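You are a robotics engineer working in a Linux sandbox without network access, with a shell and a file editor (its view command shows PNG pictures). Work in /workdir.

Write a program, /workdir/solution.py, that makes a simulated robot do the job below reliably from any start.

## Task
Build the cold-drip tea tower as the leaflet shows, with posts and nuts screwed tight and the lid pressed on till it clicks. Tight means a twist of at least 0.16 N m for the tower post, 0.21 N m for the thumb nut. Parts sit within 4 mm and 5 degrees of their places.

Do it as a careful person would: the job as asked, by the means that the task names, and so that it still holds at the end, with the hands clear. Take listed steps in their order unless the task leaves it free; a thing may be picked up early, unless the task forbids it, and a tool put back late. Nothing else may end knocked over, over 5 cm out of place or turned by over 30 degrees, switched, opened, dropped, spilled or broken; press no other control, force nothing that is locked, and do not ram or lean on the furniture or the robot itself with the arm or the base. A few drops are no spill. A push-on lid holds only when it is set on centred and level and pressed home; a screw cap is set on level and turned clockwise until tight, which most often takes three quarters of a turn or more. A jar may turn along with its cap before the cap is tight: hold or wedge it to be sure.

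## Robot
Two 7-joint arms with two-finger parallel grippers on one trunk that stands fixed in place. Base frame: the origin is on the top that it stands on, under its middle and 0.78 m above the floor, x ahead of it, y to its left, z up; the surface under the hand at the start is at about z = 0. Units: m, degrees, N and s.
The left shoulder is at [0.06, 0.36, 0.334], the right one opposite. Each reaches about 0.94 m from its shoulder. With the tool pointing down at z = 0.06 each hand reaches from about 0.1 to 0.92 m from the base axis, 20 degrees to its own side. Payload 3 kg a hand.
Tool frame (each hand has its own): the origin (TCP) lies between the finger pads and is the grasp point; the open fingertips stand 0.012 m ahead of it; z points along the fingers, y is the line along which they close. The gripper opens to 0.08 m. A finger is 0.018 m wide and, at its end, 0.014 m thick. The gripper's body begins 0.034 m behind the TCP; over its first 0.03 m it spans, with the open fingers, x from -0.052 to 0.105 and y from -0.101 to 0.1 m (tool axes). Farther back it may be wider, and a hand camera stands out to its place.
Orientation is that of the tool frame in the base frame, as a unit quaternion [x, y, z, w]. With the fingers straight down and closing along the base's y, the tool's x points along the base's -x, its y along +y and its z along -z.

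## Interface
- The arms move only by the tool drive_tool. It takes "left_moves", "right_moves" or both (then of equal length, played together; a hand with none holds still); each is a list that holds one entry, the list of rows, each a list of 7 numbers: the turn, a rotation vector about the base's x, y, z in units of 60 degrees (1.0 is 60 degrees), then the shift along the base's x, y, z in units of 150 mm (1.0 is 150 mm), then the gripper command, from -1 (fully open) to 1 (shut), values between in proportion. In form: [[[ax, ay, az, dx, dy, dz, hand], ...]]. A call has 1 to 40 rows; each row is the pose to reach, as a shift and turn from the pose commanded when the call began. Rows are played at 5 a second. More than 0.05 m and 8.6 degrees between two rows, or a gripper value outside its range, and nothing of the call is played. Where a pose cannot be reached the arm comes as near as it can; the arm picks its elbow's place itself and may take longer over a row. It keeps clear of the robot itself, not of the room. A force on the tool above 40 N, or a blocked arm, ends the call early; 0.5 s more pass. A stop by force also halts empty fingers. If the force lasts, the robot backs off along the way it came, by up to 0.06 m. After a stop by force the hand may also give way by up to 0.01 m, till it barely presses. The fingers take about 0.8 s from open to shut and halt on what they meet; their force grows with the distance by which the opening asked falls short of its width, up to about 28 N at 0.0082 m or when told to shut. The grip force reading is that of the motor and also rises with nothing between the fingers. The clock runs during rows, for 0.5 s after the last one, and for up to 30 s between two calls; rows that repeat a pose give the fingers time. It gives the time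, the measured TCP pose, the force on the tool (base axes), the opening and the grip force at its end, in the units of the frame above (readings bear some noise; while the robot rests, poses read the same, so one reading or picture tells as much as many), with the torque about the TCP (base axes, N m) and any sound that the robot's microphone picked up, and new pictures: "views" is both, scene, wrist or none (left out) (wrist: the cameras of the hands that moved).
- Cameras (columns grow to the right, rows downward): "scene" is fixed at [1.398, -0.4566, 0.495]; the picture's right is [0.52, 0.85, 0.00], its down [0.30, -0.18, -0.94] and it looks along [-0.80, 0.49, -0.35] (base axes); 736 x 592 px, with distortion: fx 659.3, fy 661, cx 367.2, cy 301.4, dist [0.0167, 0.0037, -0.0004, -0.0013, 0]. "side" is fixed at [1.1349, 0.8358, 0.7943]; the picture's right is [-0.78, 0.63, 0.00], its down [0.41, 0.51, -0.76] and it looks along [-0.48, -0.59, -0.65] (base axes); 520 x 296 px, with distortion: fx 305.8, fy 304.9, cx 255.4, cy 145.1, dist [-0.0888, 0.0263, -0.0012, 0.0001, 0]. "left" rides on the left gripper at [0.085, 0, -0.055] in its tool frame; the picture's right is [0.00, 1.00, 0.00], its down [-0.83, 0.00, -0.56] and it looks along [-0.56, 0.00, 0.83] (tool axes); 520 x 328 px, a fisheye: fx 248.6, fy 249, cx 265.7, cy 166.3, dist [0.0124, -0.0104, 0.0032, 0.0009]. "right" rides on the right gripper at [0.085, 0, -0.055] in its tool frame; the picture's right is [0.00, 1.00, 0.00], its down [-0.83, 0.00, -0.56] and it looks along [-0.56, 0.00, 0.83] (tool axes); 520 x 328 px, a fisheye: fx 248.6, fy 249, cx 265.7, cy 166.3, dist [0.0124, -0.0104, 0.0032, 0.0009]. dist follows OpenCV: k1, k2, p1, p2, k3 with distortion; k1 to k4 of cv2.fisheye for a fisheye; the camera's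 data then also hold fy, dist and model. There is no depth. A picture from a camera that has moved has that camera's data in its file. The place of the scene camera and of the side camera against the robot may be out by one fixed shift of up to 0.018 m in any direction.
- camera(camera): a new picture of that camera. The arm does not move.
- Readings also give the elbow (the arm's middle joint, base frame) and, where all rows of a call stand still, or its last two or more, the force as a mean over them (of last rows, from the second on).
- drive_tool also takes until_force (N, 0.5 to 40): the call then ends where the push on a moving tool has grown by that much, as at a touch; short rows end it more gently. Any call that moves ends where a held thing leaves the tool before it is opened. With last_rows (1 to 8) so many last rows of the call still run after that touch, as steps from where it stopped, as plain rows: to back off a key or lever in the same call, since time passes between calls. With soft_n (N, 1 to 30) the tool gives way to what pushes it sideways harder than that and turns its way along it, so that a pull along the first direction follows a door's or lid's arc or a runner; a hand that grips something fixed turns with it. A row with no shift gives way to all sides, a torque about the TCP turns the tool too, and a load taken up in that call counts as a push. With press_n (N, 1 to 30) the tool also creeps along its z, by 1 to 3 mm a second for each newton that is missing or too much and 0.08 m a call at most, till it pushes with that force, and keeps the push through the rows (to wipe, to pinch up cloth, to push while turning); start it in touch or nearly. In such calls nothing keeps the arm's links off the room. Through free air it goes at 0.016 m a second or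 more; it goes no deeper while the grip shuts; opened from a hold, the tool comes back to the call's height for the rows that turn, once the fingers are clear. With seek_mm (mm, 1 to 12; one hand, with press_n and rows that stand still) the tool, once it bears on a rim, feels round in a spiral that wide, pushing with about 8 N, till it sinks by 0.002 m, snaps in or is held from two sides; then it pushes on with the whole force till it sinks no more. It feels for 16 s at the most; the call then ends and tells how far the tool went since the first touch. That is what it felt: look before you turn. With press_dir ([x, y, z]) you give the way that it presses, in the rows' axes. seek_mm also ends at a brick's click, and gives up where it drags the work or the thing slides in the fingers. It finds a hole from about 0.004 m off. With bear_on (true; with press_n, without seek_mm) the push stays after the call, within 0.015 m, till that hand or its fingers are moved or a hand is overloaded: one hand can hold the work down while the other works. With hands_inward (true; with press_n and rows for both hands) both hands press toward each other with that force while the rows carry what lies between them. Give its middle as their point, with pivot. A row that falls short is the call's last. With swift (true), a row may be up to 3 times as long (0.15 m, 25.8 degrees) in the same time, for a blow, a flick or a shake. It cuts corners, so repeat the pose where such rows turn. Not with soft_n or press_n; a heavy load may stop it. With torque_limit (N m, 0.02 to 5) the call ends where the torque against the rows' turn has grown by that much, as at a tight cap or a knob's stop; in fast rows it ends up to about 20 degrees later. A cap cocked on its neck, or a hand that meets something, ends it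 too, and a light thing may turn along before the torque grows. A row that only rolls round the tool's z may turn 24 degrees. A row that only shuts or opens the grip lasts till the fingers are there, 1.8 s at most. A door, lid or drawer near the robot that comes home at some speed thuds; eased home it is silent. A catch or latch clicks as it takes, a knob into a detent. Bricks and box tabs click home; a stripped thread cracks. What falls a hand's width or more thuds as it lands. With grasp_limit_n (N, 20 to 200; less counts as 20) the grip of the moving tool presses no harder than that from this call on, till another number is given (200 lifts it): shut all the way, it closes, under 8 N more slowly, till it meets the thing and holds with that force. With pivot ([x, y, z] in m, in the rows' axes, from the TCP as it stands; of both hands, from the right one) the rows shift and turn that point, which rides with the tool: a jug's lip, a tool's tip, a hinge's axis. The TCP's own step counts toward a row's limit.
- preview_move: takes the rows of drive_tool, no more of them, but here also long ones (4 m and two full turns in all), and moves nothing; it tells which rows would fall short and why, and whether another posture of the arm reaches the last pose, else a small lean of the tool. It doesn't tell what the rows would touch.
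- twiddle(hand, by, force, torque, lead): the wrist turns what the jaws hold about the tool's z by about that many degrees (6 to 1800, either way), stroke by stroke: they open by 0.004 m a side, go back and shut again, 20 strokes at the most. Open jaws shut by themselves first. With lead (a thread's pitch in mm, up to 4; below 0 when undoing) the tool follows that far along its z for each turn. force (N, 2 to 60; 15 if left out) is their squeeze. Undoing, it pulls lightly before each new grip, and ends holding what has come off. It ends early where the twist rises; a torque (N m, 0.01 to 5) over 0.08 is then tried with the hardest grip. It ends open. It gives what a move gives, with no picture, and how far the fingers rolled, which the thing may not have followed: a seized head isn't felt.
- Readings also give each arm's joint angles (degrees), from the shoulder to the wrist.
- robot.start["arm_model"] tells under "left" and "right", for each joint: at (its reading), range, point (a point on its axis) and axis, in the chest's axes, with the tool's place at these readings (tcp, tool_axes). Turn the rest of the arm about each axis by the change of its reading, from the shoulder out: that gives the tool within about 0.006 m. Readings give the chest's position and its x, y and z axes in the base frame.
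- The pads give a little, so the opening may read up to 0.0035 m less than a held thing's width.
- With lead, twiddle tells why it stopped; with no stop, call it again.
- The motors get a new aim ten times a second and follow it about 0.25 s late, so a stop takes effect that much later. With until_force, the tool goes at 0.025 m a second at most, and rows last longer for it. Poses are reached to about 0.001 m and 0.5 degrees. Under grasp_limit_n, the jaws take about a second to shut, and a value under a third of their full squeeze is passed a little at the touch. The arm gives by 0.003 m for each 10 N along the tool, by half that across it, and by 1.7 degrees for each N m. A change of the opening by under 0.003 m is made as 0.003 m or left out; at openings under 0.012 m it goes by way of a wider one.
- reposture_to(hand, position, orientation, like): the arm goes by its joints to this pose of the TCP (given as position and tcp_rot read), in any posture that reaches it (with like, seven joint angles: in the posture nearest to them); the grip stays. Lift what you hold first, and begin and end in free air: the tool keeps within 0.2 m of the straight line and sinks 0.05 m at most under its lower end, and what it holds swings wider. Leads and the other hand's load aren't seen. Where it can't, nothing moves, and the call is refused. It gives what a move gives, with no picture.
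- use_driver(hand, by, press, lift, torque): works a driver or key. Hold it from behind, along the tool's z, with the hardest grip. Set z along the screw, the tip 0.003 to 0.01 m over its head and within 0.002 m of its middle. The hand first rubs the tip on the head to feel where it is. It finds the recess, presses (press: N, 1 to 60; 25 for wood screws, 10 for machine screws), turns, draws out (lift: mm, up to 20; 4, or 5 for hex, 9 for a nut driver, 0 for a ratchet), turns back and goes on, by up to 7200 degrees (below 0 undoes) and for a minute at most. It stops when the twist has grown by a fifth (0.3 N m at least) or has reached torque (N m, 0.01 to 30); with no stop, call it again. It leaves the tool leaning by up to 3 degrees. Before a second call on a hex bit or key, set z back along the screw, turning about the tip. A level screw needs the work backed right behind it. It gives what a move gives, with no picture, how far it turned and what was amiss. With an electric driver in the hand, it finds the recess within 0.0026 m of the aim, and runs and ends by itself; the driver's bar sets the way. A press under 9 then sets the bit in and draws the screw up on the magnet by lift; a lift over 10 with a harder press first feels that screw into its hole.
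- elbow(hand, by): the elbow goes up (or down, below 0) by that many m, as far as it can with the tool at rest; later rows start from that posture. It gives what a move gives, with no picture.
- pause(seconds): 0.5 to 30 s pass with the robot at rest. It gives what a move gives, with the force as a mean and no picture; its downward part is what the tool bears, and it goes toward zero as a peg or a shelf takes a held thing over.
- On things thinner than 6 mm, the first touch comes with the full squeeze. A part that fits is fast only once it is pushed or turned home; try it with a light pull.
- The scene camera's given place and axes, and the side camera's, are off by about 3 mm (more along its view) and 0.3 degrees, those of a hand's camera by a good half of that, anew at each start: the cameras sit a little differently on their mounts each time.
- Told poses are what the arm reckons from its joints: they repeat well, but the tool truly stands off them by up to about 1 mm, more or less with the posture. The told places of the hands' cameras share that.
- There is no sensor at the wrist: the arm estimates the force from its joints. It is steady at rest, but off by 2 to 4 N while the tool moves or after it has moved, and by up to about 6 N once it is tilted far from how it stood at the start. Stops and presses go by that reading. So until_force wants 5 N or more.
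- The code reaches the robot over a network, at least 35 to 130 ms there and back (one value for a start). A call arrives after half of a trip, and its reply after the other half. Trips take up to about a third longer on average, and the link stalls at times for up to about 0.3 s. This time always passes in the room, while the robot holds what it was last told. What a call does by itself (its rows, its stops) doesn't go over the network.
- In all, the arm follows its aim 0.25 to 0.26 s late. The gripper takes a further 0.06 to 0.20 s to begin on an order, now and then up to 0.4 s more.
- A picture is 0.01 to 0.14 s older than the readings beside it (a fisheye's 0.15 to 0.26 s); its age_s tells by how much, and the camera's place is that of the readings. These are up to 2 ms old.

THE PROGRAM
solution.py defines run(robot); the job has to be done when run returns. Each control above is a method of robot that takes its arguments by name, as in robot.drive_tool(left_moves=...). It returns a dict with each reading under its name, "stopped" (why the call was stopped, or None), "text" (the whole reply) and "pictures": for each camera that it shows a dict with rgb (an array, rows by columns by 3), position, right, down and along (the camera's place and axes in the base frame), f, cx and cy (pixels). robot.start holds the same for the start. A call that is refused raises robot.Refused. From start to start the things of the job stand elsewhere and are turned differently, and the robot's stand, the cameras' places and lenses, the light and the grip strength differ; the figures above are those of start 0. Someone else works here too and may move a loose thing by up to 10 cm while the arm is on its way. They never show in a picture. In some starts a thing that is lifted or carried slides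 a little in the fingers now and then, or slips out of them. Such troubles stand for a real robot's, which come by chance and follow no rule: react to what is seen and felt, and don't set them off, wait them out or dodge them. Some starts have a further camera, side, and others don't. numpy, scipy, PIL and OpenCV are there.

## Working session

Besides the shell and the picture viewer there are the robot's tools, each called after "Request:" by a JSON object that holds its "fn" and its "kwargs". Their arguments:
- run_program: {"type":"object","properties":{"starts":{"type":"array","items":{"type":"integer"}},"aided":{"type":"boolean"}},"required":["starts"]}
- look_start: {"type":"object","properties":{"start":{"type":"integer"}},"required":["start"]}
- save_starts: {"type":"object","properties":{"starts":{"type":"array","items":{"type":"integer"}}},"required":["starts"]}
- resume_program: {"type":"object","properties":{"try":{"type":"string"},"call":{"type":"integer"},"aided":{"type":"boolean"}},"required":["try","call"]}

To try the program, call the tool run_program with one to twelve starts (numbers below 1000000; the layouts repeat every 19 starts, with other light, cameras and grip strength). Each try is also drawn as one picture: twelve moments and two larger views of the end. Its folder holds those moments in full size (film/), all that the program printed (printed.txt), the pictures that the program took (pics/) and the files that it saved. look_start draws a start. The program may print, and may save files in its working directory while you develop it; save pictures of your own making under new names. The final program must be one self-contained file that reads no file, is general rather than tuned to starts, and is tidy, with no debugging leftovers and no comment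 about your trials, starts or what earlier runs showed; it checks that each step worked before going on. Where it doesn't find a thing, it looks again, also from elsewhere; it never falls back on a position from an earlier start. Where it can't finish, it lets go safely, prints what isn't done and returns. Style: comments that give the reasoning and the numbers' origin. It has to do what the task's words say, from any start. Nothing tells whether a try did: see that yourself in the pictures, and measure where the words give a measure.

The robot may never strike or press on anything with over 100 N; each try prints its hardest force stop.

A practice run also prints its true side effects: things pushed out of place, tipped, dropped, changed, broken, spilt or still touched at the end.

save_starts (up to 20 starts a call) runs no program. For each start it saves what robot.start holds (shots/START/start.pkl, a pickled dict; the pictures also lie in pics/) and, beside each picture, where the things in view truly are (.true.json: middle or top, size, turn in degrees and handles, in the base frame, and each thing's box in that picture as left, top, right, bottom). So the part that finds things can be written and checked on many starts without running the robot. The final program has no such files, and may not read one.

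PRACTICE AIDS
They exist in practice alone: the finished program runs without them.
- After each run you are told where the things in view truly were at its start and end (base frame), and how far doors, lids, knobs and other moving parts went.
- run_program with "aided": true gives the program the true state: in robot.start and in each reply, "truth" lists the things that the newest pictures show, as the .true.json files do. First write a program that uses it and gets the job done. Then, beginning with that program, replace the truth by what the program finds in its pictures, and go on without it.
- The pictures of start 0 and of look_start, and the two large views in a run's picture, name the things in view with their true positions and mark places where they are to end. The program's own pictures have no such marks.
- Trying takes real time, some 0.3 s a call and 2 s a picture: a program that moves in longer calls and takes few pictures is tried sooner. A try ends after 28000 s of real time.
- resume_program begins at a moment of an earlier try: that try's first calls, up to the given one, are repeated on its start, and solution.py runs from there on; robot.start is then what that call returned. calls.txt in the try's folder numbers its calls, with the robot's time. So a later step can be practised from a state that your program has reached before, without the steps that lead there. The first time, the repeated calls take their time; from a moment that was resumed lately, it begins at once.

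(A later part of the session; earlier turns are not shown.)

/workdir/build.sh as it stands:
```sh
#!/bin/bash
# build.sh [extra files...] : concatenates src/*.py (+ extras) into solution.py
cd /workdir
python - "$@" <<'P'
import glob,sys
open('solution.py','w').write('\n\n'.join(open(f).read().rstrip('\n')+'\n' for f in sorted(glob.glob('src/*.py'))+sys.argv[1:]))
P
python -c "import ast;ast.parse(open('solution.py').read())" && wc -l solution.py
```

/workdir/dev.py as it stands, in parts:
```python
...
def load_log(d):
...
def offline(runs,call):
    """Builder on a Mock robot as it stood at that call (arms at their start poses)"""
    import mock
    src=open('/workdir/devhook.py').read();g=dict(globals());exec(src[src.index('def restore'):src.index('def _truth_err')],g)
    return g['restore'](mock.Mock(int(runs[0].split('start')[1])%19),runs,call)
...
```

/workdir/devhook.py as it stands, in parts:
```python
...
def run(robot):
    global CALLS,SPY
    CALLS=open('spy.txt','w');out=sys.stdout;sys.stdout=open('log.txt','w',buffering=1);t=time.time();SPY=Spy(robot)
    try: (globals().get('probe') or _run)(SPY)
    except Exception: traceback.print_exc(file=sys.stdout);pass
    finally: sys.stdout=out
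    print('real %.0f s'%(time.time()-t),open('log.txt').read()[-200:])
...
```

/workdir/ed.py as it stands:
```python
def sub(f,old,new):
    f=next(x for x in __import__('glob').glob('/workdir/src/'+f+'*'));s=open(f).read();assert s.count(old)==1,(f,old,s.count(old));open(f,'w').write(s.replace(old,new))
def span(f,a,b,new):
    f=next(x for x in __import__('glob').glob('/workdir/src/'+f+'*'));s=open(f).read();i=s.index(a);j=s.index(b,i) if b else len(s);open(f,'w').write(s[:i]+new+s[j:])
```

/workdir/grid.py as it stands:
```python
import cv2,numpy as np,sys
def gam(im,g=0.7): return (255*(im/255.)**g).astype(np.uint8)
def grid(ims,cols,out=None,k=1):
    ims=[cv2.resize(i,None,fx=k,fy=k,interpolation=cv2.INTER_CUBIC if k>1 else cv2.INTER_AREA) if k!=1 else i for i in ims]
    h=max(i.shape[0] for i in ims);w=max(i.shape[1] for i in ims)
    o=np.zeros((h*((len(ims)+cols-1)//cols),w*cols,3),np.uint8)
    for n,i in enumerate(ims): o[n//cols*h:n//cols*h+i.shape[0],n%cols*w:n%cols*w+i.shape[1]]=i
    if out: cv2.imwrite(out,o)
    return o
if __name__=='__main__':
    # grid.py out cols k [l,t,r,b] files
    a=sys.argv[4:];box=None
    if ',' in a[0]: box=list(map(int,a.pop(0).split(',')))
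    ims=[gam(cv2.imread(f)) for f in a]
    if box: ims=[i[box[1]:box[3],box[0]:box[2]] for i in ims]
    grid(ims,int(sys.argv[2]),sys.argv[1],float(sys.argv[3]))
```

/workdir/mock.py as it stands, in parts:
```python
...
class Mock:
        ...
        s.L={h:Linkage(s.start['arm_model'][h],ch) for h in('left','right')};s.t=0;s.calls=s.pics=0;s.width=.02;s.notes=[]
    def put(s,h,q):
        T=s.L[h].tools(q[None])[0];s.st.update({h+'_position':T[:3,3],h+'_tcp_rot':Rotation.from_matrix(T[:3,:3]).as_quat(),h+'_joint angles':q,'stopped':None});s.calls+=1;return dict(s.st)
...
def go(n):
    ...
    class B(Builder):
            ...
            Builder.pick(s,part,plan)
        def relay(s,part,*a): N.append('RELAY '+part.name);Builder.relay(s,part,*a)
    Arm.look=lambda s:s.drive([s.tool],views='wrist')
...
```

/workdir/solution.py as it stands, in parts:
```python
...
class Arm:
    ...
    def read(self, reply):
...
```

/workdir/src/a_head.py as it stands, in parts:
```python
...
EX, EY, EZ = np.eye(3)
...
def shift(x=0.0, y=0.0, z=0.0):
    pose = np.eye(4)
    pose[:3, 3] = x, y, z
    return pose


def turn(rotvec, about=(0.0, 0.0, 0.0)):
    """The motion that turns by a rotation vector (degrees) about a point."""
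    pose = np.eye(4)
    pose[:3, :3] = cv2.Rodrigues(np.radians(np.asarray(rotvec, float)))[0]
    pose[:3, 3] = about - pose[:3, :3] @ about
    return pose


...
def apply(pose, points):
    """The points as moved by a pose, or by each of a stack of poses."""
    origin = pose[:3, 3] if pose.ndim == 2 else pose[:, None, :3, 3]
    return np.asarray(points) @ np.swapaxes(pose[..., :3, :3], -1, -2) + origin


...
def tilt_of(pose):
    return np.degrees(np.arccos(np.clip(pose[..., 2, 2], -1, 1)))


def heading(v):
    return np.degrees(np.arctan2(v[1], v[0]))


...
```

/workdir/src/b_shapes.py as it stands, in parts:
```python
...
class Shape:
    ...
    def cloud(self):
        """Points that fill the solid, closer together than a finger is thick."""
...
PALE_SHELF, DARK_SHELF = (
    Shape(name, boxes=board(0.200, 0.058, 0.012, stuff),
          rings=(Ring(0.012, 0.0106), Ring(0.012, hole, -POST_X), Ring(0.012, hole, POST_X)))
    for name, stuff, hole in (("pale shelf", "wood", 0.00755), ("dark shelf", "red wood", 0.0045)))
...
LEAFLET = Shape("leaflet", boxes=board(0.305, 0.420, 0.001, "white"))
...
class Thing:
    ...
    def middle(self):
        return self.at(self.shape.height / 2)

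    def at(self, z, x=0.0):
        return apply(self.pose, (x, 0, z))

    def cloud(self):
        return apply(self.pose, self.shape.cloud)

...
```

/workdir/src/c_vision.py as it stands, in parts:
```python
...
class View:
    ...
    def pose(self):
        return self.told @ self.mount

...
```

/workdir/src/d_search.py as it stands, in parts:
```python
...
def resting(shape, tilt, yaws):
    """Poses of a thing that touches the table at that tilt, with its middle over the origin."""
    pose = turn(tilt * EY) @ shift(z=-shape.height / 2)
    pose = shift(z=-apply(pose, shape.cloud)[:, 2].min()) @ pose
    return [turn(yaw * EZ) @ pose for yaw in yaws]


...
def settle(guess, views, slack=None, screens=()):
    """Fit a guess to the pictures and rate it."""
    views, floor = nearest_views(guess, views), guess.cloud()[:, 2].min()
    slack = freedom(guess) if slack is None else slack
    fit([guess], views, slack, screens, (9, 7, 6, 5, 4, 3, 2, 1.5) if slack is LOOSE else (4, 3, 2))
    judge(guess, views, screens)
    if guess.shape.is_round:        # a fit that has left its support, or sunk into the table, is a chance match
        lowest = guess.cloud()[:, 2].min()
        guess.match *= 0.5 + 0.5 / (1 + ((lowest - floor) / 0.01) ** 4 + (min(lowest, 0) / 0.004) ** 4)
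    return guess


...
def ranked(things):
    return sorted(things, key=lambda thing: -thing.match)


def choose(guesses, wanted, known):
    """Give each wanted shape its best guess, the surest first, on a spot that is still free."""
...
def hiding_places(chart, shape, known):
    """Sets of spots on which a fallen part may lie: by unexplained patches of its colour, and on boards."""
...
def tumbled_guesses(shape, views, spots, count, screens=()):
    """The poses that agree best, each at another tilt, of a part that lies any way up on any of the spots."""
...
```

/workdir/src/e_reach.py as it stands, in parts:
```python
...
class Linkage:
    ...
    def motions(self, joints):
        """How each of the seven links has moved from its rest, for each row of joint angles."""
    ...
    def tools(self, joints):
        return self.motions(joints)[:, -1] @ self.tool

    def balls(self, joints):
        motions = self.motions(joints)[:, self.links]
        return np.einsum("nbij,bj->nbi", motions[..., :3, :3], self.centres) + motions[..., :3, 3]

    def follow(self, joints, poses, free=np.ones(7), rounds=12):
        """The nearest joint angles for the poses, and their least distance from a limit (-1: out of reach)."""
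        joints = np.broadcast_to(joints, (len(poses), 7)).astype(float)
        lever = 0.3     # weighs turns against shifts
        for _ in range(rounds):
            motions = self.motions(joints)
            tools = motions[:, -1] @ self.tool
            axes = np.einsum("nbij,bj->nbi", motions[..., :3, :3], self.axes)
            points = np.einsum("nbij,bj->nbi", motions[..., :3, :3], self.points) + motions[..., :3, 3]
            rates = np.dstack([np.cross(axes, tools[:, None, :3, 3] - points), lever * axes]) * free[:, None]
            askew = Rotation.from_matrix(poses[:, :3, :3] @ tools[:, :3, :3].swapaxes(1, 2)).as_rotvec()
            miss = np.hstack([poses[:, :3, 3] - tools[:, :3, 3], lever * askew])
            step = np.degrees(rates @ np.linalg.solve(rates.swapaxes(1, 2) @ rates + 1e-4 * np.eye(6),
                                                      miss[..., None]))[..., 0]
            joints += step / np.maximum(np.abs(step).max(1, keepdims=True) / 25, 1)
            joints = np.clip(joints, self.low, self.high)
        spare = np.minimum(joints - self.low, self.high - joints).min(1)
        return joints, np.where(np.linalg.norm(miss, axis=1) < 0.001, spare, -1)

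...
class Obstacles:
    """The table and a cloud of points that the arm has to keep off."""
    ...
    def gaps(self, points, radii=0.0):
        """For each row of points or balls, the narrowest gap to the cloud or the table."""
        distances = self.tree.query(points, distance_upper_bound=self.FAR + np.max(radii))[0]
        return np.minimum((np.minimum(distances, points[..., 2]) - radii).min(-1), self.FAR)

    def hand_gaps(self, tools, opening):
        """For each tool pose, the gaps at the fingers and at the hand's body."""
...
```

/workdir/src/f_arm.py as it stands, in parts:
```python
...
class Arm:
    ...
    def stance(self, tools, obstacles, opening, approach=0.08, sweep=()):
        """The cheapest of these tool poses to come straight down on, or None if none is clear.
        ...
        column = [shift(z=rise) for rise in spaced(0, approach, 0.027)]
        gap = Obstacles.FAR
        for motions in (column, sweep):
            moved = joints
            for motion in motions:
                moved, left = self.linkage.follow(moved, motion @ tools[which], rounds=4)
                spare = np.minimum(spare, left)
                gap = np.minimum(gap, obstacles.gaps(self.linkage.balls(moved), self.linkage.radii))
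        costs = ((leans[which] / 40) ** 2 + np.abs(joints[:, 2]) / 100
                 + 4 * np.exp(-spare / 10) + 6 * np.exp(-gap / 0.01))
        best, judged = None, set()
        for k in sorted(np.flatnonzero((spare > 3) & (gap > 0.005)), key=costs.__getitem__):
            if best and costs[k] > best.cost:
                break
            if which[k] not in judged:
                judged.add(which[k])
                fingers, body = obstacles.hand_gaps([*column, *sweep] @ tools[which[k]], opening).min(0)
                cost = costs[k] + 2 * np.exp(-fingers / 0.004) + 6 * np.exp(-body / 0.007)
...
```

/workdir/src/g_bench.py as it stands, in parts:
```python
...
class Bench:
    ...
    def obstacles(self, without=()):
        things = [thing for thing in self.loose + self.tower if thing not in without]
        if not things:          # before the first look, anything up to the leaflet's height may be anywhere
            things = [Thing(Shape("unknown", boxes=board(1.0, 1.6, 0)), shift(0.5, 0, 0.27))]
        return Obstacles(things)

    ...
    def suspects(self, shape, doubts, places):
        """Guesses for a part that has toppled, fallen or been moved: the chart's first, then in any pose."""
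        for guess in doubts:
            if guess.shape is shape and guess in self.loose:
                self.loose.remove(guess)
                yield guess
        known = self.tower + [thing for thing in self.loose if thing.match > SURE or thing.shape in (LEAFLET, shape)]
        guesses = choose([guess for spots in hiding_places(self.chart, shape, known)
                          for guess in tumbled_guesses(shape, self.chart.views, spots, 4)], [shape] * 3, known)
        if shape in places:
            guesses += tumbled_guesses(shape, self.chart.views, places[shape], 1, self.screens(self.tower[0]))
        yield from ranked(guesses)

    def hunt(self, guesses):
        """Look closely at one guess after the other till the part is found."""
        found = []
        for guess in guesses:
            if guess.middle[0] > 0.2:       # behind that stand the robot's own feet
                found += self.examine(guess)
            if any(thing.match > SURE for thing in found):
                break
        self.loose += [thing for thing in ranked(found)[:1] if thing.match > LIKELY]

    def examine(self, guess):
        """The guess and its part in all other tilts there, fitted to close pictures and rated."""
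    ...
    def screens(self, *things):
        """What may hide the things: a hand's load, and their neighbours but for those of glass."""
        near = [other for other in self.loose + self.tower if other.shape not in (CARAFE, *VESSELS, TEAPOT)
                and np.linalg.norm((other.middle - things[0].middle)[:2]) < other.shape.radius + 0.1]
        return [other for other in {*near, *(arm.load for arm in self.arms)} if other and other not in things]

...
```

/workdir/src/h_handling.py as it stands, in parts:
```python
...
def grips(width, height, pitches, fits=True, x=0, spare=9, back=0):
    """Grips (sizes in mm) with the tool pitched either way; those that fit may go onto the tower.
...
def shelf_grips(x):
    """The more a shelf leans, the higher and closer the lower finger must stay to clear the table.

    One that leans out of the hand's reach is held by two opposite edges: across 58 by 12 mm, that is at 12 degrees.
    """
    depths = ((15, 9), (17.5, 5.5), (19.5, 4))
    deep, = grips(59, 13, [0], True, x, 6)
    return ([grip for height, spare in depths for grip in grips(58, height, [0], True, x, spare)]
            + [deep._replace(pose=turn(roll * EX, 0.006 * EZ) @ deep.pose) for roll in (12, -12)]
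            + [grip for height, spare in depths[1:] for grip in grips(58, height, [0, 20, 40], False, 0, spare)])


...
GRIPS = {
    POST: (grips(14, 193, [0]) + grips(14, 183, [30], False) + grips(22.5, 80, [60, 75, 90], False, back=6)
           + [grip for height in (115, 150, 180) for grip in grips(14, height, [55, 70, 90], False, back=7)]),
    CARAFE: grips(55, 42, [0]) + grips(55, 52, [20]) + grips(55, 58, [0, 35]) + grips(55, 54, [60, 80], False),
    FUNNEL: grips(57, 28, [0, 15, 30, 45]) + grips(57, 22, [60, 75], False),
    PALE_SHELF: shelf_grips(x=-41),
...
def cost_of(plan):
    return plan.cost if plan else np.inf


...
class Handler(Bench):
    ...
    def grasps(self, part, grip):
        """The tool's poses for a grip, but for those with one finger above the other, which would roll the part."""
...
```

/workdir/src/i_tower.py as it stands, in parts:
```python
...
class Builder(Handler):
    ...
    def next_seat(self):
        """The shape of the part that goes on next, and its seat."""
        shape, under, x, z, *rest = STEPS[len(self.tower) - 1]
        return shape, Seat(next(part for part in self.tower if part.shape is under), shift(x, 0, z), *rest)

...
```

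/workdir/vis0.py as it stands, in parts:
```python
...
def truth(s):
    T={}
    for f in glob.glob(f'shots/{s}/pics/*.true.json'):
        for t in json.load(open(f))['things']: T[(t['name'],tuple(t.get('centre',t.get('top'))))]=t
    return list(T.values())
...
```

```bash
cd /workdir && python3 - <<'E'
from ed import *
sub('d_','''(min(lowest, 0) / 0.004) ** 4)
''','''(min(lowest, 0) / 0.004) ** 4)
        guess.match *= 1 - 0.06 * tilt_of(guess.pose) / 180     # the carafe looks much the same, but seldom lands, upside down
''')
sub('g_','''        guesses = choose([guess for spots in hiding_places(self.chart, shape, known)
                          for guess in tumbled_guesses(shape, self.chart.views, spots, 4)], [shape] * 3, known)
        if shape in places:
            guesses += tumbled_guesses(shape, self.chart.views, places[shape], 1, self.screens(self.tower[0]))
        yield from ranked(guesses)
''','''        guesses = [guess for spots in hiding_places(self.chart, shape, known)
                   for guess in tumbled_guesses(shape, self.chart.views, spots, 4)]
        yield from choose(guesses, [shape] * 3, known)
        if shape in places:
            yield from tumbled_guesses(shape, self.chart.views, places[shape], 1, self.screens(self.tower[0]))

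    def is_phantom(self, thing):
        """Whether a rim in the tower has passed for that of a thing too wide to lie inside it."""
        return thing.shape.radius > 0.025 and any(
            np.linalg.norm((thing.middle - part.middle)[:2]) < 0.02
            and thing.middle[2] + thing.shape.height / 2 < part.at(part.shape.height + 0.007)[2] for part in self.tower)
''')
sub('g_','''                found += self.examine(guess)
''','''                found += [thing for thing in self.examine(guess) if not self.is_phantom(thing)]
''')
sub('h_','''            + [grip for height, spare in depths[1:] for grip in grips(58, height, [0, 20, 40], False, 0, spare)])''',
'''            + [grip for height, spare in depths[1:] for grip in grips(58, height, [0, 20, 40], False, 0, spare)]
            + [grip for end in (-65, 65) for grip in grips(58, 17.5, [0, 30], False, end, 5.5)])''')
E
python3 - <<'E'
from dev import *
b=offline(['030_start102'],700)
shape,seat=b.next_seat();p=[t for t in b.loose if t.shape is shape];print(shape.name,[t.middle for t in p])
p=Thing(DARK_SHELF,shift(.731,.213)@turn(101*EZ));b.loose=[t for t in b.loose if t.shape is not DARK_SHELF]+[p]
for a in b.arms: print([round(float(cost_of(a.stance(b.grasps(p,g),b.obstacles(),g.gape))),1) for g in GRIPS[DARK_SHELF]])
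E
```

```text
dark shelf [array([0.7325, 0.2137, 0.0056])]
[inf, inf, inf, inf, inf, inf, inf, inf, inf, inf, inf, inf, inf, inf, inf, inf, inf, inf, inf, inf, inf]
[inf, inf, inf, inf, inf, inf, inf, inf, inf, inf, inf, inf, inf, inf, inf, inf, inf, inf, inf, 4.5, inf]
```

```bash
cd /workdir; grep -n 'PICK' runs/029_start84/log.txt | head -8 | cut -c1-110; python3 - <<'E'
from dev import *
import mock,re
V=load_log('029_start84');last=None
for v in V:
    for t in v.truth:
        if t['name']=='leaflet':
            c=(tuple(t['centre']),t['yaw'])
            if c!=last: print(v.n,v.side,v.tag[0],c);last=c
L=[t for t in V[30].things if t.shape is LEAFLET][0];print(L.middle,heading(L.pose[:3,1]))
m=mock.Mock(8);O=Obstacles([L]);o=[]
for l in open('runs/029_start84/spy.txt'):
    k=re.match(r'#(\d+) t\d+ (\S+) (.) (\[.*?\]) F(\[.*?\]).* q(\[.*?\])',l)
    if k[3]=='r' and int(k[1])<340:
        lk=m.L['right'];q=np.array(eval(k[6]),float)[None];d=O.tree.query(lk.balls(q))[0][0]-lk.radii;h=O.hand_gaps(lk.tools(q),.05)[0,1]
        if d.min()<.03: o.append(f"{k[1]} {k[2].split('<')[0]} b{d.argmin()} {d.min()*1e3:.0f} F{np.linalg.norm(eval(k[5])):.0f}")
print('; '.join(o))
E
```

```text
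3:#59 PICK relay thumb nut [0.435 0.224 0.008] right pitch0 h15 cost2.5
11:#79 PICK fit_next tower post [ 0.469 -0.254  0.115] right pitch0 h193 cost3.3
33:#181 PICK fit_next tower post [ 0.469 -0.309  0.113] right pitch0 h193 cost3.3
59:#298 PICK fit_next tea carafe [0.634 0.081 0.032] right pitch0 h58 cost2.7
71:#323 PICK fit_next steel funnel [ 0.58  -0.145  0.014] right pitch0 h28 cost2.1
83:#345 PICK fit_next pale shelf [0.555 0.397 0.019] left pitch0 h15 cost4.0
95:#374 PICK fit_next leaf chamber [ 0.562 -0.353  0.036] right pitch0 h56 cost1.0
107:#397 PICK fit_next filter stone [ 0.612 -0.245  0.019] right pitch0 h42 cost1.5
0 right overview ((0.219, -0.318, 0.133), 92.0)
32 right pick ((0.227, -0.312, 0.133), 94.0)
76 right pick ((0.24, -0.301, 0.133), 95.0)
[ 0.2391 -0.3162  0.1374] 91.87581349538065
```

```bash
cd /workdir && python3 - <<'E'
from dev import *
import mock,re
for run in('029_start84','028_start65','022_start8'):
    V=load_log(run);C=[re.match(r'#(\d+) t\d+ (\S+) (.) (\[.*?\]) F(\[.*?\]).* q(\[.*?\])',l) for l in open(f'runs/{run}/spy.txt')]
    looks=[int(k[1]) for k in C if k[2].startswith('look')];a=0;last=None;o=[]
    for v,c in zip(V,looks):
        for t in v.truth:
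            if t['name']=='leaflet':
                q=np.array([eval(k[6]) for k in C[a:c] if k[3]=='r'] or [[0]*7]);p=np.array(t['centre'][:2])
                if last is not None and (c-a>6 or np.abs(p-last).max()>0): o.append(f"{a}-{c} q1 {q[:,0].min()}..{q[:,0].max()} q2<{q[:,1].max()}"+(f" MOVED {((p-last)*1e3).round()}" if np.abs(p-last).max()>0 else ''))
                last=p;a=c
    print(run,'; '.join(o))
print(mock.Mock(8).L['right'].axes[:2],mock.Mock(8).L['left'].axes[:2])
print(sorted((n,round(t['centre'][0],3),round(t['centre'][1],2)) for n in range(19) for t in mock.truth(n) if t['name']=='leaflet' and t['centre'][0]<.29))
E
```

```text
029_start84 4-12 q1 -4..37 q2<44; 12-83 q1 -40..59 q2<51 MOVED [8. 6.]; 90-185 q1 9..57 q2<53; 192-327 q1 -40..111 q2<56 MOVED [13. 11.]; 334-431 q1 -40..78 q2<51; 431-441 q1 2..49 q2<48; 441-475 q1 -40..43 q2<42; 477-490 q1 -40..-40 q2<-28; 490-659 q1 -40..57 q2<54; 659-666 q1 -12..-8 q2<43; 672-680 q1 -16..32 q2<41; 680-717 q1 -40..39 q2<54; 724-732 q1 -4..36 q2<44; 734-765 q1 -40..36 q2<54; 776-786 q1 2..48 q2<49
028_start65 4-12 q1 -5..36 q2<44; 12-80 q1 -40..58 q2<51 MOVED [7. 5.]; 87-172 q1 9..55 q2<54; 179-298 q1 -40..109 q2<55 MOVED [14. 12.]; 305-354 q1 -40..71 q2<33; 354-364 q1 2..48 q2<48; 364-405 q1 -40..45 q2<12
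022_start8 5-13 q1 -4..37 q2<44; 13-57 q1 -40..40 q2<29; 57-104 q1 -40..55 q2<51 MOVED [6. 6.]; 111-200 q1 5..54 q2<54; 207-326 q1 -40..107 q2<56 MOVED [15. 13.]; 333-360 q1 -40..72 q2<33; 360-370 q1 2..47 q2<48; 370-402 q1 -41..43 q2<8
[[ 0.      0.      1.    ]
 [-0.0237  0.9997  0.    ]] [[ 0.      0.     -1.    ]
 [-0.0359  0.9994  0.    ]]
[(10, 0.269, -0.32), (15, 0.283, -0.32), (18, 0.28, -0.36)]
```

```bash
cd /workdir && ls runs/029_start84/film | head -30
```

```text
00_0s.png
01_36s.png
02_109s.png
03_221s.png
04_307s.png
05_423s.png
06_643s.png
07_881s.png
08_1148s.png
09_1344s.png
10_1575s.png
11_1760s.png
```

```bash
cd /workdir && ls v/things*; python3 - <<'E'
from dev import *
def leaf(c,yaw): return Thing(LEAFLET,shift(*c)@turn((yaw-90)*EZ)@shift(.021)@resting(LEAFLET,60,[0])[0])
S=np.array([.06,-.36,.334])
for off,dz in((.075,0),(.075,-.04),(.06,-.06),(.09,-.03)):
    o=[]
    for c,yaw,qs in(((.219,-.318),92,(0,20,30,40,50)),((.227,-.312),94,(59,)),((.24,-.301),95,(70,90,110))):
        T=cKDTree(leaf(c,yaw).cloud());o.append([int(1e3*T.query(S+apply(turn(q*EZ),(0,-off,dz)))[0]) for q in qs])
    print(off,dz,o)
im=cv2.imread('runs/029_start84/film/06_643s.png');print(im.shape)
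E
```

```text
v/things0.pkl
v/things1.pkl
v/things12.pkl
v/things13.pkl
v/things4.pkl
v/things6.pkl
v/things8.pkl
0.075 0 [[128, 107, 98, 91, 85], [87], [92, 88, 89]]
0.075 -0.04 [[111, 86, 75, 65, 57], [60], [67, 61, 63]]
0.06 -0.06 [[107, 86, 77, 68, 60], [65], [75, 69, 71]]
0.09 -0.03 [[115, 86, 74, 63, 55], [56], [61, 55, 57]]
(400, 640, 3)
```

```bash
cd /workdir && python3 - <<'E'
from ed import *
sub('e_','''    def follow(self, joints''','''    def housing(self, joints):
        """The middle of a ball round the shoulder's motor, which stands out sideways and swings with the first joint."""
        outward = self.axes[1] * np.sign(self.axes[1, 1] * self.shoulder[1])
        return apply(self.motions(joints)[:, 0], [self.shoulder + 0.09 * outward - 0.03 * EZ])

    def follow(self, joints''')
sub('f_','''        costs = ((leans[which] / 40) ** 2 + np.abs(joints[:, 2]) / 100
''','''        brushes = obstacles.gaps(self.linkage.housing(joints), 0.056) < 0.005      # only the leaflet can be that near
        costs = ((leans[which] / 40) ** 2 + np.abs(joints[:, 2]) / 100 + 5 * brushes
''')
E
python3 - <<'E'
from dev import *
for run in('029_start84','029_start77','029_start87','030_start104','029_start94'):
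    V=load_log(run);v=next(v for v in V if v.tag[0]=='pick');n=int(run.split('start')[1])%19
    pickle.dump([(t.name,t.pose) for t in v.things],open(f'v/things{n}.pkl','wb'));print(n,[t.middle for t in v.things if t.shape is LEAFLET])
E
sed -i "s/def relay(s,part,\*a): N.append('RELAY '+part.name);Builder.relay(s,part,\*a)/def relay(s,part,*a): N.append('RELAY '+part.name);return Builder.relay(s,part,*a)/; s/^    def put(s,h,q):$/    def put(s,h,q):\n        if h=='right': s.q1=max(getattr(s,'q1',0),q[0])/; s/return f\"{n} t{r.t:.0f}/return f\"{n} q1max {r.q1:.0f} t{r.t:.0f}/" mock.py; timeout 570 python3 mock.py 8 1 9 11 | cut -c1-400
```

```text
8 [array([ 0.2391, -0.3162,  0.1374])]
1 [array([ 0.2836, -0.3519,  0.1373])]
11 [array([ 0.3042, -0.3234,  0.1388])]
9 [array([ 0.2898, -0.3324,  0.1382])]
18 [array([ 0.3029, -0.3633,  0.1372])]
8 q1max 49 t890 calls 655 pics 147 cpu 212 RELAY thumb nut tank:l90/10 FAILED the tank lid does not click fasten>press_home
1 q1max 82 t887 calls 658 pics 147 cpu 196 RELAY thumb nut nut:r15/3 shelf:l12/2 tank:r50/6 FAILED the tank lid does not click fasten>press_home
9 q1max 84 t867 calls 631 pics 134 cpu 123 FAILED the tank lid does not click fasten>press_home
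11 q1max 74 t873 calls 647 pics 140 cpu 205 RELAY thumb nut FAILED the tank lid does not click fasten>press_home
```

```bash
cd /workdir; grep -h 'PICK.*water' runs/022_start8/log.txt runs/028_start65/log.txt; awk 'length>120{print FILENAME":"FNR": "length}' src/*.py; ./build.sh; python3 -m pyflakes solution.py 2>&1 | head; python3 - <<'E'
import ast,collections,re
s=open('/workdir/solution.py').read();t=ast.parse(s)
names={n.name for n in ast.walk(t) if isinstance(n,(ast.FunctionDef,ast.ClassDef))}|{n.id for n in ast.walk(t) if isinstance(n,ast.Name)}|{n.attr for n in ast.walk(t) if isinstance(n,ast.Attribute) and isinstance(n.ctx,ast.Store)}|{a.name for n in ast.walk(t) if isinstance(n,ast.ImportFrom) for a in n.names}
print([n for n in names if len(re.findall(r'\b'+n+r'\b',s))<2])
E
```

```text
#775 PICK fit_next water tank [ 0.372 -0.11   0.029] right pitch90 h65 cost10.4
#733 PICK fit_next water tank [ 0.371 -0.11   0.029] right pitch90 h65 cost10.4
src/d_search.py:172: 127
src/e_reach.py:47: 121
2089 solution.py
python3.13: No module named pyflakes
['str', 'iter', 'Exception', 'run']
```

```bash
cd /workdir && python3 - <<'E'
from ed import *
sub('d_','     # the carafe looks much the same, but seldom lands, upside down','     # in a tie: a part seldom lands upside down')
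sub('e_',"The middle of a ball round the shoulder's motor, which stands out sideways and swings with the first joint.","The middle of the shoulder's motor, which stands out sideways and swings with the first joint.")
E
./build.sh devhook.py
```

```text
2188 solution.py
```

Request:
{"fn": "run_program", "kwargs": {"starts": [103,99,105,106,107,108,109,110], "aided": true}}

```text
start 103: the program ran to its end; ended at 1474 s after 812 calls; force stops 0; side effects: none; picture: runs/031_start103/film.png
truly, at the start (base frame, m): tower base middle [0.495, 0.066, 0.017], turned -100.0 degrees; pale shelf middle [0.556, 0.396, 0.018], turned 99.0 degrees; dark shelf middle [0.441, 0.415, 0.018], turned -98.0 degrees; tea carafe middle [0.635, 0.081, 0.031], turned -154.0 degrees; steel funnel middle [0.581, -0.147, 0.014], turned 88.0 degrees; leaf chamber middle [0.563, -0.354, 0.036], turned 29.0 degrees; filter stone middle [0.613, -0.246, 0.019], turned 91.0 degrees; drip spreader middle [0.688, -0.063, 0.009], turned -59.0 degrees; water tank middle [0.361, -0.115, 0.03], turned 90.0 degrees; tower post middle [0.47, -0.31, 0.115], turned 90.0 degrees; thumb nut middle [0.663, 0.216, 0.008], turned -173.0 degrees; tower post middle [0.47, -0.255, 0.115], turned 90.0 degrees; thumb nut middle [0.436, 0.223, 0.008], turned 23.0 degrees; tank lid middle [0.668, -0.343, 0.016], turned 167.0 degrees; linen napkin middle [0.594, -0.552, 0.016], its own corners [[0.579, -0.573, 0.001], [0.607, -0.482, 0.001], [0.553, -0.459, 0.024], [0.545, -0.682, 0.002]], 30% lying open; teapot lid middle [0.247, 0.181, 0.116], turned 150.0 degrees
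truly, at the end (base frame, m): tower base middle [0.492, 0.061, 0.017], turned -99.0 degrees; pale shelf middle [0.492, 0.062, 0.121], turned 81.0 degrees; dark shelf middle [0.492, 0.062, 0.221], turned -99.0 degrees; tea carafe middle [0.492, 0.062, 0.046], turned -136.0 degrees; steel funnel middle [0.492, 0.062, 0.075], turned -156.0 degrees; leaf chamber middle [0.492, 0.063, 0.141], turned 119.0 degrees; filter stone middle [0.492, 0.062, 0.15], turned -164.0 degrees; drip spreader middle [0.493, 0.063, 0.179], turned 96.0 degrees; water tank middle [0.492, 0.062, 0.253], turned 151.0 degrees; tower post middle [0.504, 0.14, 0.131], turned -119.0 degrees; thumb nut middle [0.504, 0.14, 0.235], turned -52.0 degrees; tower post middle [0.48, -0.018, 0.131], turned -115.0 degrees; thumb nut middle [0.48, -0.018, 0.235], turned 50.0 degrees; tank lid middle [0.492, 0.062, 0.313], turned -14.0 degrees; tasting bowl middle [0.29, 0.54, 0.015], turned 90.0 degrees
real 2663 s 207 seen_in tower base m0.75/0.41 d[-0.1  0.2 -0.1] T0.1 err[-0.5  0.5 -0.1] trueT0 
  #810 v207 seen_in tank lid m0.69/0.17 d[ 0.6 -0.   0.6] T0.2 err[ 0.2 -0.3  0. ] trueT0 
The tea tower is built.

start 99: the program ran to its end; ended at 1889 s after 904 calls; force stops 0; side effects: none; picture: runs/031_start99/film.png
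truly, at the start (base frame, m): tower base middle [0.672, 0.114, 0.017], turned 93.0 degrees; pale shelf middle [0.686, 0.283, 0.012], turned -175.0 degrees; dark shelf middle [0.623, 0.441, 0.017], turned -70.0 degrees; tea carafe middle [0.559, 0.015, 0.031], turned -84.0 degrees; steel funnel middle [0.795, -0.374, 0.014], turned 140.0 degrees; leaf chamber middle [0.708, -0.184, 0.027], turned -43.0 degrees; filter stone middle [0.782, 0.02, 0.019], turned 1.0 degrees; drip spreader middle [0.768, -0.083, 0.009], turned 147.0 degrees; water tank middle [0.518, -0.138, 0.036], turned 90.0 degrees; tower post middle [0.62, -0.31, 0.115], turned 90.0 degrees; thumb nut middle [0.849, -0.114, 0.008], turned -166.0 degrees; tower post middle [0.62, -0.255, 0.115], turned 90.0 degrees; thumb nut middle [0.806, 0.144, 0.008], turned -87.0 degrees; tank lid middle [0.78, -0.237, 0.016], turned -139.0 degrees; teapot lid middle [0.397, 0.181, 0.116], turned 150.0 degrees; shelf rest middle [0.657, 0.372, 0.006], turned 95.0 degrees
truly, at the end (base frame, m): tower base middle [0.666, 0.113, 0.017], turned 91.0 degrees; pale shelf middle [0.666, 0.112, 0.121], turned -89.0 degrees; dark shelf middle [0.666, 0.113, 0.221], turned -88.0 degrees; tea carafe middle [0.667, 0.113, 0.046], turned -122.0 degrees; steel funnel middle [0.666, 0.113, 0.075], turned -163.0 degrees; leaf chamber middle [0.666, 0.113, 0.141], turned 74.0 degrees; filter stone middle [0.666, 0.113, 0.15], turned 157.0 degrees; drip spreader middle [0.666, 0.112, 0.179], turned -61.0 degrees; water tank middle [0.666, 0.113, 0.253], turned -100.0 degrees; tower post middle [0.665, 0.193, 0.131], turned 17.0 degrees; thumb nut middle [0.668, 0.033, 0.235], turned -141.0 degrees; tower post middle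 [0.668, 0.033, 0.131], turned 27.0 degrees; thumb nut middle [0.665, 0.193, 0.235], turned 158.0 degrees; tank lid middle [0.666, 0.113, 0.313], turned -65.0 degrees; tasting bowl middle [0.44, 0.54, 0.015], turned 90.0 degrees
real 3261 s 234 seen_in tower base m0.69/0.35 d[-0.  -0.1  0.3] T0.1 err[-0.7  0.9  0.3] trueT0 
  #903 v234 seen_in tank lid m0.62/0.10 d[ 0.1  0.1 -0.1] T0.5 err[-0.6  1.4 -0.3] trueT0 
The tea tower is built.

start 105: the program ran to its end; ended at 1384 s after 716 calls; force stops 0; side effects: none; picture: runs/031_start105/film.png
truly, at the start (base frame, m): tower base middle [0.572, 0.062, 0.017], turned -165.0 degrees; pale shelf middle [0.642, 0.406, 0.018], turned -85.0 degrees; dark shelf middle [0.521, 0.478, 0.015], turned -73.0 degrees; tea carafe middle [0.627, -0.1, 0.031], turned 116.0 degrees; steel funnel middle [0.688, -0.218, 0.014], turned -174.0 degrees; leaf chamber middle [0.592, -0.251, 0.036], turned -133.0 degrees; filter stone middle [0.654, -0.426, 0.019], turned 142.0 degrees; drip spreader middle [0.738, 0.017, 0.009], turned -81.0 degrees; water tank middle [0.529, -0.406, 0.052], turned 178.0 degrees; tower post middle [0.524, -0.303, 0.115], turned 96.0 degrees; thumb nut middle [0.749, 0.089, 0.008], turned -51.0 degrees; tower post middle [0.518, -0.248, 0.115], turned 96.0 degrees; thumb nut middle [0.721, 0.231, 0.008], turned 7.0 degrees; tank lid middle [0.704, -0.318, 0.016], turned -160.0 degrees; parts block middle [0.513, -0.193, 0.017], turned 96.0 degrees; leaflet middle [0.269, -0.323, 0.133], turned 93.0 degrees
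truly, at the end (base frame, m): tower base middle [0.561, 0.07, 0.017], turned -159.0 degrees; pale shelf middle [0.561, 0.07, 0.121], turned -159.0 degrees; dark shelf middle [0.56, 0.071, 0.221], turned -159.0 degrees; tea carafe middle [0.561, 0.071, 0.046], turned -144.0 degrees; steel funnel middle [0.559, 0.07, 0.075], turned -107.0 degrees; leaf chamber middle [0.561, 0.07, 0.141], turned 47.0 degrees; filter stone middle [0.562, 0.07, 0.15], turned 172.0 degrees; drip spreader middle [0.561, 0.071, 0.179], turned -83.0 degrees; water tank middle [0.561, 0.07, 0.253], turned 162.0 degrees; tower post middle [0.636, 0.099, 0.131], turned -163.0 degrees; thumb nut middle [0.636, 0.099, 0.235], turned 59.0 degrees; tower post middle [0.486, 0.042, 0.131], turned -122.0 degrees; thumb nut middle [0.486, 0.042, 0.235], turned 144.0 degrees; tank lid middle [0.561, 0.071, 0.315], turned -128.0 degrees; tasting bowl middle [0.34, 0.54, 0.015], turned 90.0 degrees
real 2385 s 5 v168 seen_in tower base m0.73/0.41 d[0.7 0.5 1.5] T0.1 err[-0.9  1.4  1.5] trueT0 
  #715 v168 seen_in tank lid m0.65/0.24 d[-0.1 -0.2  0.1] T0.5 err[-0.9 -0.2 -1. ] trueT0 
The tea tower is built.

start 106: the program ran to its end; ended at 1489 s after 770 calls; force stops 0; side effects: none; picture: runs/031_start106/film.png
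truly, at the start (base frame, m): tower base middle [0.528, 0.136, 0.017], turned 84.0 degrees; pale shelf middle [0.629, 0.423, 0.017], turned -106.0 degrees; dark shelf middle [0.494, 0.489, 0.014], turned -79.0 degrees; tea carafe middle [0.597, -0.104, 0.031], turned 109.0 degrees; steel funnel middle [0.553, -0.224, 0.014], turned 107.0 degrees; leaf chamber middle [0.445, -0.187, 0.048], turned 92.0 degrees; filter stone middle [0.625, -0.367, 0.019], turned 147.0 degrees; drip spreader middle [0.661, -0.244, 0.009], turned 127.0 degrees; water tank middle [0.393, 0.006, 0.052], turned -173.0 degrees; tower post middle [0.448, -0.312, 0.115], turned 92.0 degrees; thumb nut middle [0.527, -0.134, 0.008], turned -79.0 degrees; tower post middle [0.447, -0.257, 0.115], turned 92.0 degrees; thumb nut middle [0.658, 0.217, 0.008], turned 131.0 degrees; tank lid middle [0.654, 0.001, 0.016], turned 45.0 degrees; linen napkin middle [0.594, -0.552, 0.016], its own corners [[0.579, -0.573, 0.001], [0.607, -0.482, 0.001], [0.553, -0.459, 0.024], [0.545, -0.682, 0.002]], 30% lying open; teapot lid middle [0.247, 0.181, 0.116], turned 150.0 degrees
truly, at the end (base frame, m): tower base middle [0.531, 0.132, 0.017], turned 82.0 degrees; pale shelf middle [0.531, 0.132, 0.121], turned -98.0 degrees; dark shelf middle [0.53, 0.133, 0.221], turned 82.0 degrees; tea carafe middle [0.531, 0.132, 0.046], turned -169.0 degrees; steel funnel middle [0.532, 0.132, 0.075], turned -9.0 degrees; leaf chamber middle [0.531, 0.132, 0.141], turned 11.0 degrees; filter stone middle [0.531, 0.133, 0.15], turned -32.0 degrees; drip spreader middle [0.531, 0.134, 0.179], turned -110.0 degrees; water tank middle [0.531, 0.133, 0.253], turned -63.0 degrees; tower post middle [0.541, 0.211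, 0.131], turned -69.0 degrees; thumb nut middle [0.541, 0.211, 0.235], turned 26.0 degrees; tower post middle [0.52, 0.053, 0.131], turned -68.0 degrees; thumb nut middle [0.52, 0.053, 0.235], turned 152.0 degrees; tank lid middle [0.531, 0.133, 0.315], turned 55.0 degrees; tasting bowl middle [0.29, 0.54, 0.015], turned 90.0 degrees
real 2535 s 192 seen_in tower base m0.70/0.40 d[-0.4  1.1  0.5] T0.0 err[-0.8  1.   0.5] trueT0 
  #769 v192 seen_in tank lid m0.65/0.18 d[-0.5 -0.2  1.5] T1.3 err[-1.2 -0.4 -0.5] trueT0 
The tea tower is built.

start 107: the program ran to its end; ended at 1577 s after 796 calls; force stops 0; side effects: none; picture: runs/031_start107/film.png
truly, at the start (base frame, m): tower base middle [0.605, 0.116, 0.017], turned 92.0 degrees; pale shelf middle [0.638, 0.372, 0.018], turned 99.0 degrees; dark shelf middle [0.549, 0.358, 0.018], turned 99.0 degrees; tea carafe middle [0.378, -0.017, 0.031], turned 58.0 degrees; steel funnel middle [0.676, -0.318, 0.014], turned 124.0 degrees; leaf chamber middle [0.611, -0.35, 0.027], turned 64.0 degrees; filter stone middle [0.454, -0.432, 0.019], turned 87.0 degrees; drip spreader middle [0.706, -0.198, 0.009], turned -111.0 degrees; water tank middle [0.638, -0.108, 0.033], turned 133.0 degrees; tower post middle [0.498, -0.311, 0.115], turned 83.0 degrees; thumb nut middle [0.736, -0.022, 0.008], turned 33.0 degrees; tower post middle [0.504, -0.256, 0.115], turned 83.0 degrees; thumb nut middle [0.732, 0.368, 0.008], turned 48.0 degrees; tank lid middle [0.711, -0.101, 0.016], turned 174.0 degrees; parts block middle [0.51, -0.201, 0.017], turned 83.0 degrees; leaflet middle [0.309, -0.324, 0.133], turned 88.0 degrees
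truly, at the end (base frame, m): tower base middle [0.605, 0.115, 0.017], turned 93.0 degrees; pale shelf middle [0.604, 0.116, 0.121], turned 93.0 degrees; dark shelf middle [0.604, 0.116, 0.221], turned 92.0 degrees; tea carafe middle [0.605, 0.115, 0.046], turned 133.0 degrees; steel funnel middle [0.605, 0.116, 0.075], turned 129.0 degrees; leaf chamber middle [0.603, 0.117, 0.141], turned 47.0 degrees; filter stone middle [0.604, 0.115, 0.15], turned -42.0 degrees; drip spreader middle [0.604, 0.117, 0.179], turned 145.0 degrees; water tank middle [0.604, 0.115, 0.253], turned 164.0 degrees; tower post middle [0.601, 0.195, 0.131], turned 36.0 degrees; thumb nut middle [0.601, 0.195, 0.235], turned 105.0 degrees; tower post middle [0.608, 0.036, 0.131], turned -21.0 degrees; thumb nut middle [0.608, 0.036, 0.235], turned 16.0 degrees; tank lid middle [0.604, 0.116, 0.315], turned -72.0 degrees; tasting bowl middle [0.34, 0.54, 0.015], turned 90.0 degrees
real 2530 s 194 seen_in tower base m0.68/0.36 d[ 1.2 -0.1  0.5] T0.0 err[-0.6  0.4  0.5] trueT0 
  #795 v194 seen_in tank lid m0.65/0.12 d[ 0.8 -0.  -0. ] T1.1 err[ 1.6 -0.6 -2. ] trueT0 
The tea tower is built.

start 108: the program ran to its end; ended at 1661 s after 844 calls; force stops 0; side effects: none; picture: runs/031_start108/film.png
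truly, at the start (base frame, m): tower base middle [0.662, 0.253, 0.017], turned -101.0 degrees; pale shelf middle [0.701, 0.563, 0.018], turned -77.0 degrees; dark shelf middle [0.587, 0.511, 0.016], turned -93.0 degrees; tea carafe middle [0.788, 0.02, 0.031], turned 125.0 degrees; steel funnel middle [0.761, -0.09, 0.014], turned 125.0 degrees; leaf chamber middle [0.608, -0.294, 0.036], turned -81.0 degrees; filter stone middle [0.732, -0.212, 0.019], turned 48.0 degrees; drip spreader middle [0.521, 0.11, 0.009], turned 32.0 degrees; water tank middle [0.641, 0.023, 0.06], turned 90.0 degrees; tower post middle [0.64, -0.192, 0.115], turned 90.0 degrees; thumb nut middle [0.636, 0.104, 0.008], turned 169.0 degrees; tower post middle [0.64, -0.137, 0.115], turned 90.0 degrees; thumb nut middle [0.777, 0.134, 0.008], turned -149.0 degrees; tank lid middle [0.81, -0.207, 0.016], turned 173.0 degrees; teapot lid middle [0.397, 0.281, 0.116], turned 150.0 degrees; parts block middle [0.64, -0.082, 0.017], turned 90.0 degrees
truly, at the end (base frame, m): tower base middle [0.661, 0.253, 0.017], turned -102.0 degrees; pale shelf middle [0.661, 0.253, 0.121], turned -102.0 degrees; dark shelf middle [0.661, 0.253, 0.221], turned 78.0 degrees; tea carafe middle [0.661, 0.253, 0.046], turned -91.0 degrees; steel funnel middle [0.661, 0.253, 0.075], turned -58.0 degrees; leaf chamber middle [0.661, 0.254, 0.141], turned 126.0 degrees; filter stone middle [0.66, 0.253, 0.15], turned 6.0 degrees; drip spreader middle [0.661, 0.254, 0.179], turned -97.0 degrees; water tank middle [0.661, 0.253, 0.253], turned 113.0 degrees; tower post middle [0.678, 0.331, 0.131], turned -39.0 degrees; thumb nut middle [0.678, 0.331, 0.235], turned -75.0 degrees; tower post middle [0.644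, 0.174, 0.131], turned 161.0 degrees; thumb nut middle [0.644, 0.175, 0.235], turned 105.0 degrees; tank lid middle [0.661, 0.253, 0.313], turned 99.0 degrees; tasting bowl middle [0.44, 0.64, 0.015], turned 90.0 degrees; tasting bowl middle [0.3, 0.55, 0.015], turned 90.0 degrees
real 3375 s 
  #843 v206 seen_in tower base m0.72/0.35 d[-0.4 -0.1  0.3] T0.0 err[0.7 0.4 0.3] trueT0 
  #843 v206 seen_in tank lid m0.64/0.24 d[0.2 0.4 0.3] T1.1 err[1.  0.4 0.1] trueT0 
The tea tower is built.

start 109: the program ran to its end; ended at 1843 s after 893 calls; force stops 0; side effects: none; picture: runs/031_start109/film.png
truly, at the start (base frame, m): tower base middle [0.72, 0.195, 0.017], turned 90.0 degrees; pale shelf middle [0.71, 0.467, 0.018], turned -80.0 degrees; dark shelf middle [0.582, 0.532, 0.015], turned 95.0 degrees; tea carafe middle [0.543, 0.162, 0.031], turned 17.0 degrees; steel funnel middle [0.658, -0.235, 0.014], turned 59.0 degrees; leaf chamber middle [0.604, -0.023, 0.036], turned -7.0 degrees; filter stone middle [0.68, -0.123, 0.019], turned -128.0 degrees; drip spreader middle [0.801, -0.107, 0.009], turned -134.0 degrees; water tank middle [0.534, 0.054, 0.06], turned 90.0 degrees; tower post middle [0.533, -0.161, 0.115], turned 90.0 degrees; thumb nut middle [0.557, 0.331, 0.008], turned -59.0 degrees; tower post middle [0.533, -0.106, 0.115], turned 90.0 degrees; thumb nut middle [0.716, -0.003, 0.008], turned -73.0 degrees; tank lid middle [0.773, -0.227, 0.016], turned 86.0 degrees; teapot lid middle [0.347, 0.281, 0.116], turned 150.0 degrees; dark teapot middle [0.35, 0.28, 0.053], turned 150.0 degrees
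truly, at the end (base frame, m): tower base middle [0.717, 0.196, 0.017], turned 88.0 degrees; pale shelf middle [0.716, 0.197, 0.121], turned -92.0 degrees; dark shelf middle [0.717, 0.197, 0.221], turned -92.0 degrees; tea carafe middle [0.718, 0.197, 0.046], turned -106.0 degrees; steel funnel middle [0.716, 0.196, 0.075], turned -137.0 degrees; leaf chamber middle [0.716, 0.197, 0.141], turned -51.0 degrees; filter stone middle [0.715, 0.196, 0.15], turned -112.0 degrees; drip spreader middle [0.715, 0.197, 0.179], turned -116.0 degrees; water tank middle [0.717, 0.197, 0.253], turned 60.0 degrees; tower post middle [0.713, 0.116, 0.131], turned 134.0 degrees; thumb nut middle [0.72, 0.276, 0.235], turned 85.0 degrees; tower post middle [0.72, 0.276, 0.131], turned 164.0 degrees; thumb nut middle [0.713, 0.117, 0.235], turned 178.0 degrees; tank lid middle [0.717, 0.197, 0.313], turned -146.0 degrees; tasting bowl middle [0.39, 0.64, 0.015], turned 90.0 degrees; tasting bowl middle [0.25, 0.55, 0.015], turned 90.0 degrees
real 3456 s 239 seen_in tower base m0.70/0.34 d[-0.2  0.2  0.1] T0.0 err[-1.4  0.9  0.1] trueT0 
  #892 v239 seen_in tank lid m0.59/0.28 d[ 0.  -0.1 -0.2] T0.7 err[-1.5 -0.3 -0.5] trueT0 
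The tea tower is built.

start 110: the program ran to its end; ended at 1308 s after 709 calls; force stops 0; side effects: none; picture: runs/031_start110/film.png
truly, at the start (base frame, m): tower base middle [0.533, 0.096, 0.017], turned 100.0 degrees; pale shelf middle [0.69, 0.439, 0.014], turned -77.0 degrees; dark shelf middle [0.561, 0.45, 0.017], turned 107.0 degrees; tea carafe middle [0.618, -0.115, 0.031], turned 87.0 degrees; steel funnel middle [0.634, -0.207, 0.014], turned -101.0 degrees; leaf chamber middle [0.495, -0.179, 0.048], turned 88.0 degrees; filter stone middle [0.496, -0.422, 0.019], turned 176.0 degrees; drip spreader middle [0.636, -0.34, 0.009], turned 133.0 degrees; water tank middle [0.499, -0.089, 0.06], turned 88.0 degrees; tower post middle [0.49, -0.304, 0.115], turned 88.0 degrees; thumb nut middle [0.734, 0.266, 0.008], turned 135.0 degrees; tower post middle [0.492, -0.249, 0.115], turned 88.0 degrees; thumb nut middle [0.606, 0.273, 0.008], turned 85.0 degrees; tank lid middle [0.769, -0.173, 0.016], turned 82.0 degrees; parts block middle [0.494, -0.194, 0.017], turned 88.0 degrees; leaflet middle [0.283, -0.322, 0.133], turned 102.0 degrees
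truly, at the end (base frame, m): tower base middle [0.542, 0.09, 0.017], turned 91.0 degrees; pale shelf middle [0.543, 0.091, 0.121], turned -89.0 degrees; dark shelf middle [0.542, 0.09, 0.221], turned 90.0 degrees; tea carafe middle [0.542, 0.09, 0.046], turned 53.0 degrees; steel funnel middle [0.542, 0.091, 0.075], turned -137.0 degrees; leaf chamber middle [0.543, 0.091, 0.141], turned 11.0 degrees; filter stone middle [0.542, 0.092, 0.15], turned 142.0 degrees; drip spreader middle [0.544, 0.092, 0.179], turned 40.0 degrees; water tank middle [0.543, 0.09, 0.253], turned 41.0 degrees; tower post middle [0.541, 0.17, 0.131], turned 23.0 degrees; thumb nut middle [0.541, 0.17, 0.235], turned 153.0 degrees; tower post middle [0.543, 0.011, 0.131], turned 98.0 degrees; thumb nut middle [0.543, 0.011, 0.235], turned 137.0 degrees; tank lid middle [0.543, 0.09, 0.313], turned -115.0 degrees; tasting bowl middle [0.34, 0.54, 0.015], turned 90.0 degrees
real 2000 s 8 v163 seen_in tower base m0.76/0.37 d[0.4 0.2 0.2] T0.0 err[ 0.3 -0.2  0.2] trueT0 
  #708 v163 seen_in tank lid m0.64/0.26 d[ 0.3  0.3 -0.1] T1.1 err[-0.5 -0.1 -0.4] trueT0 
The tea tower is built.
```

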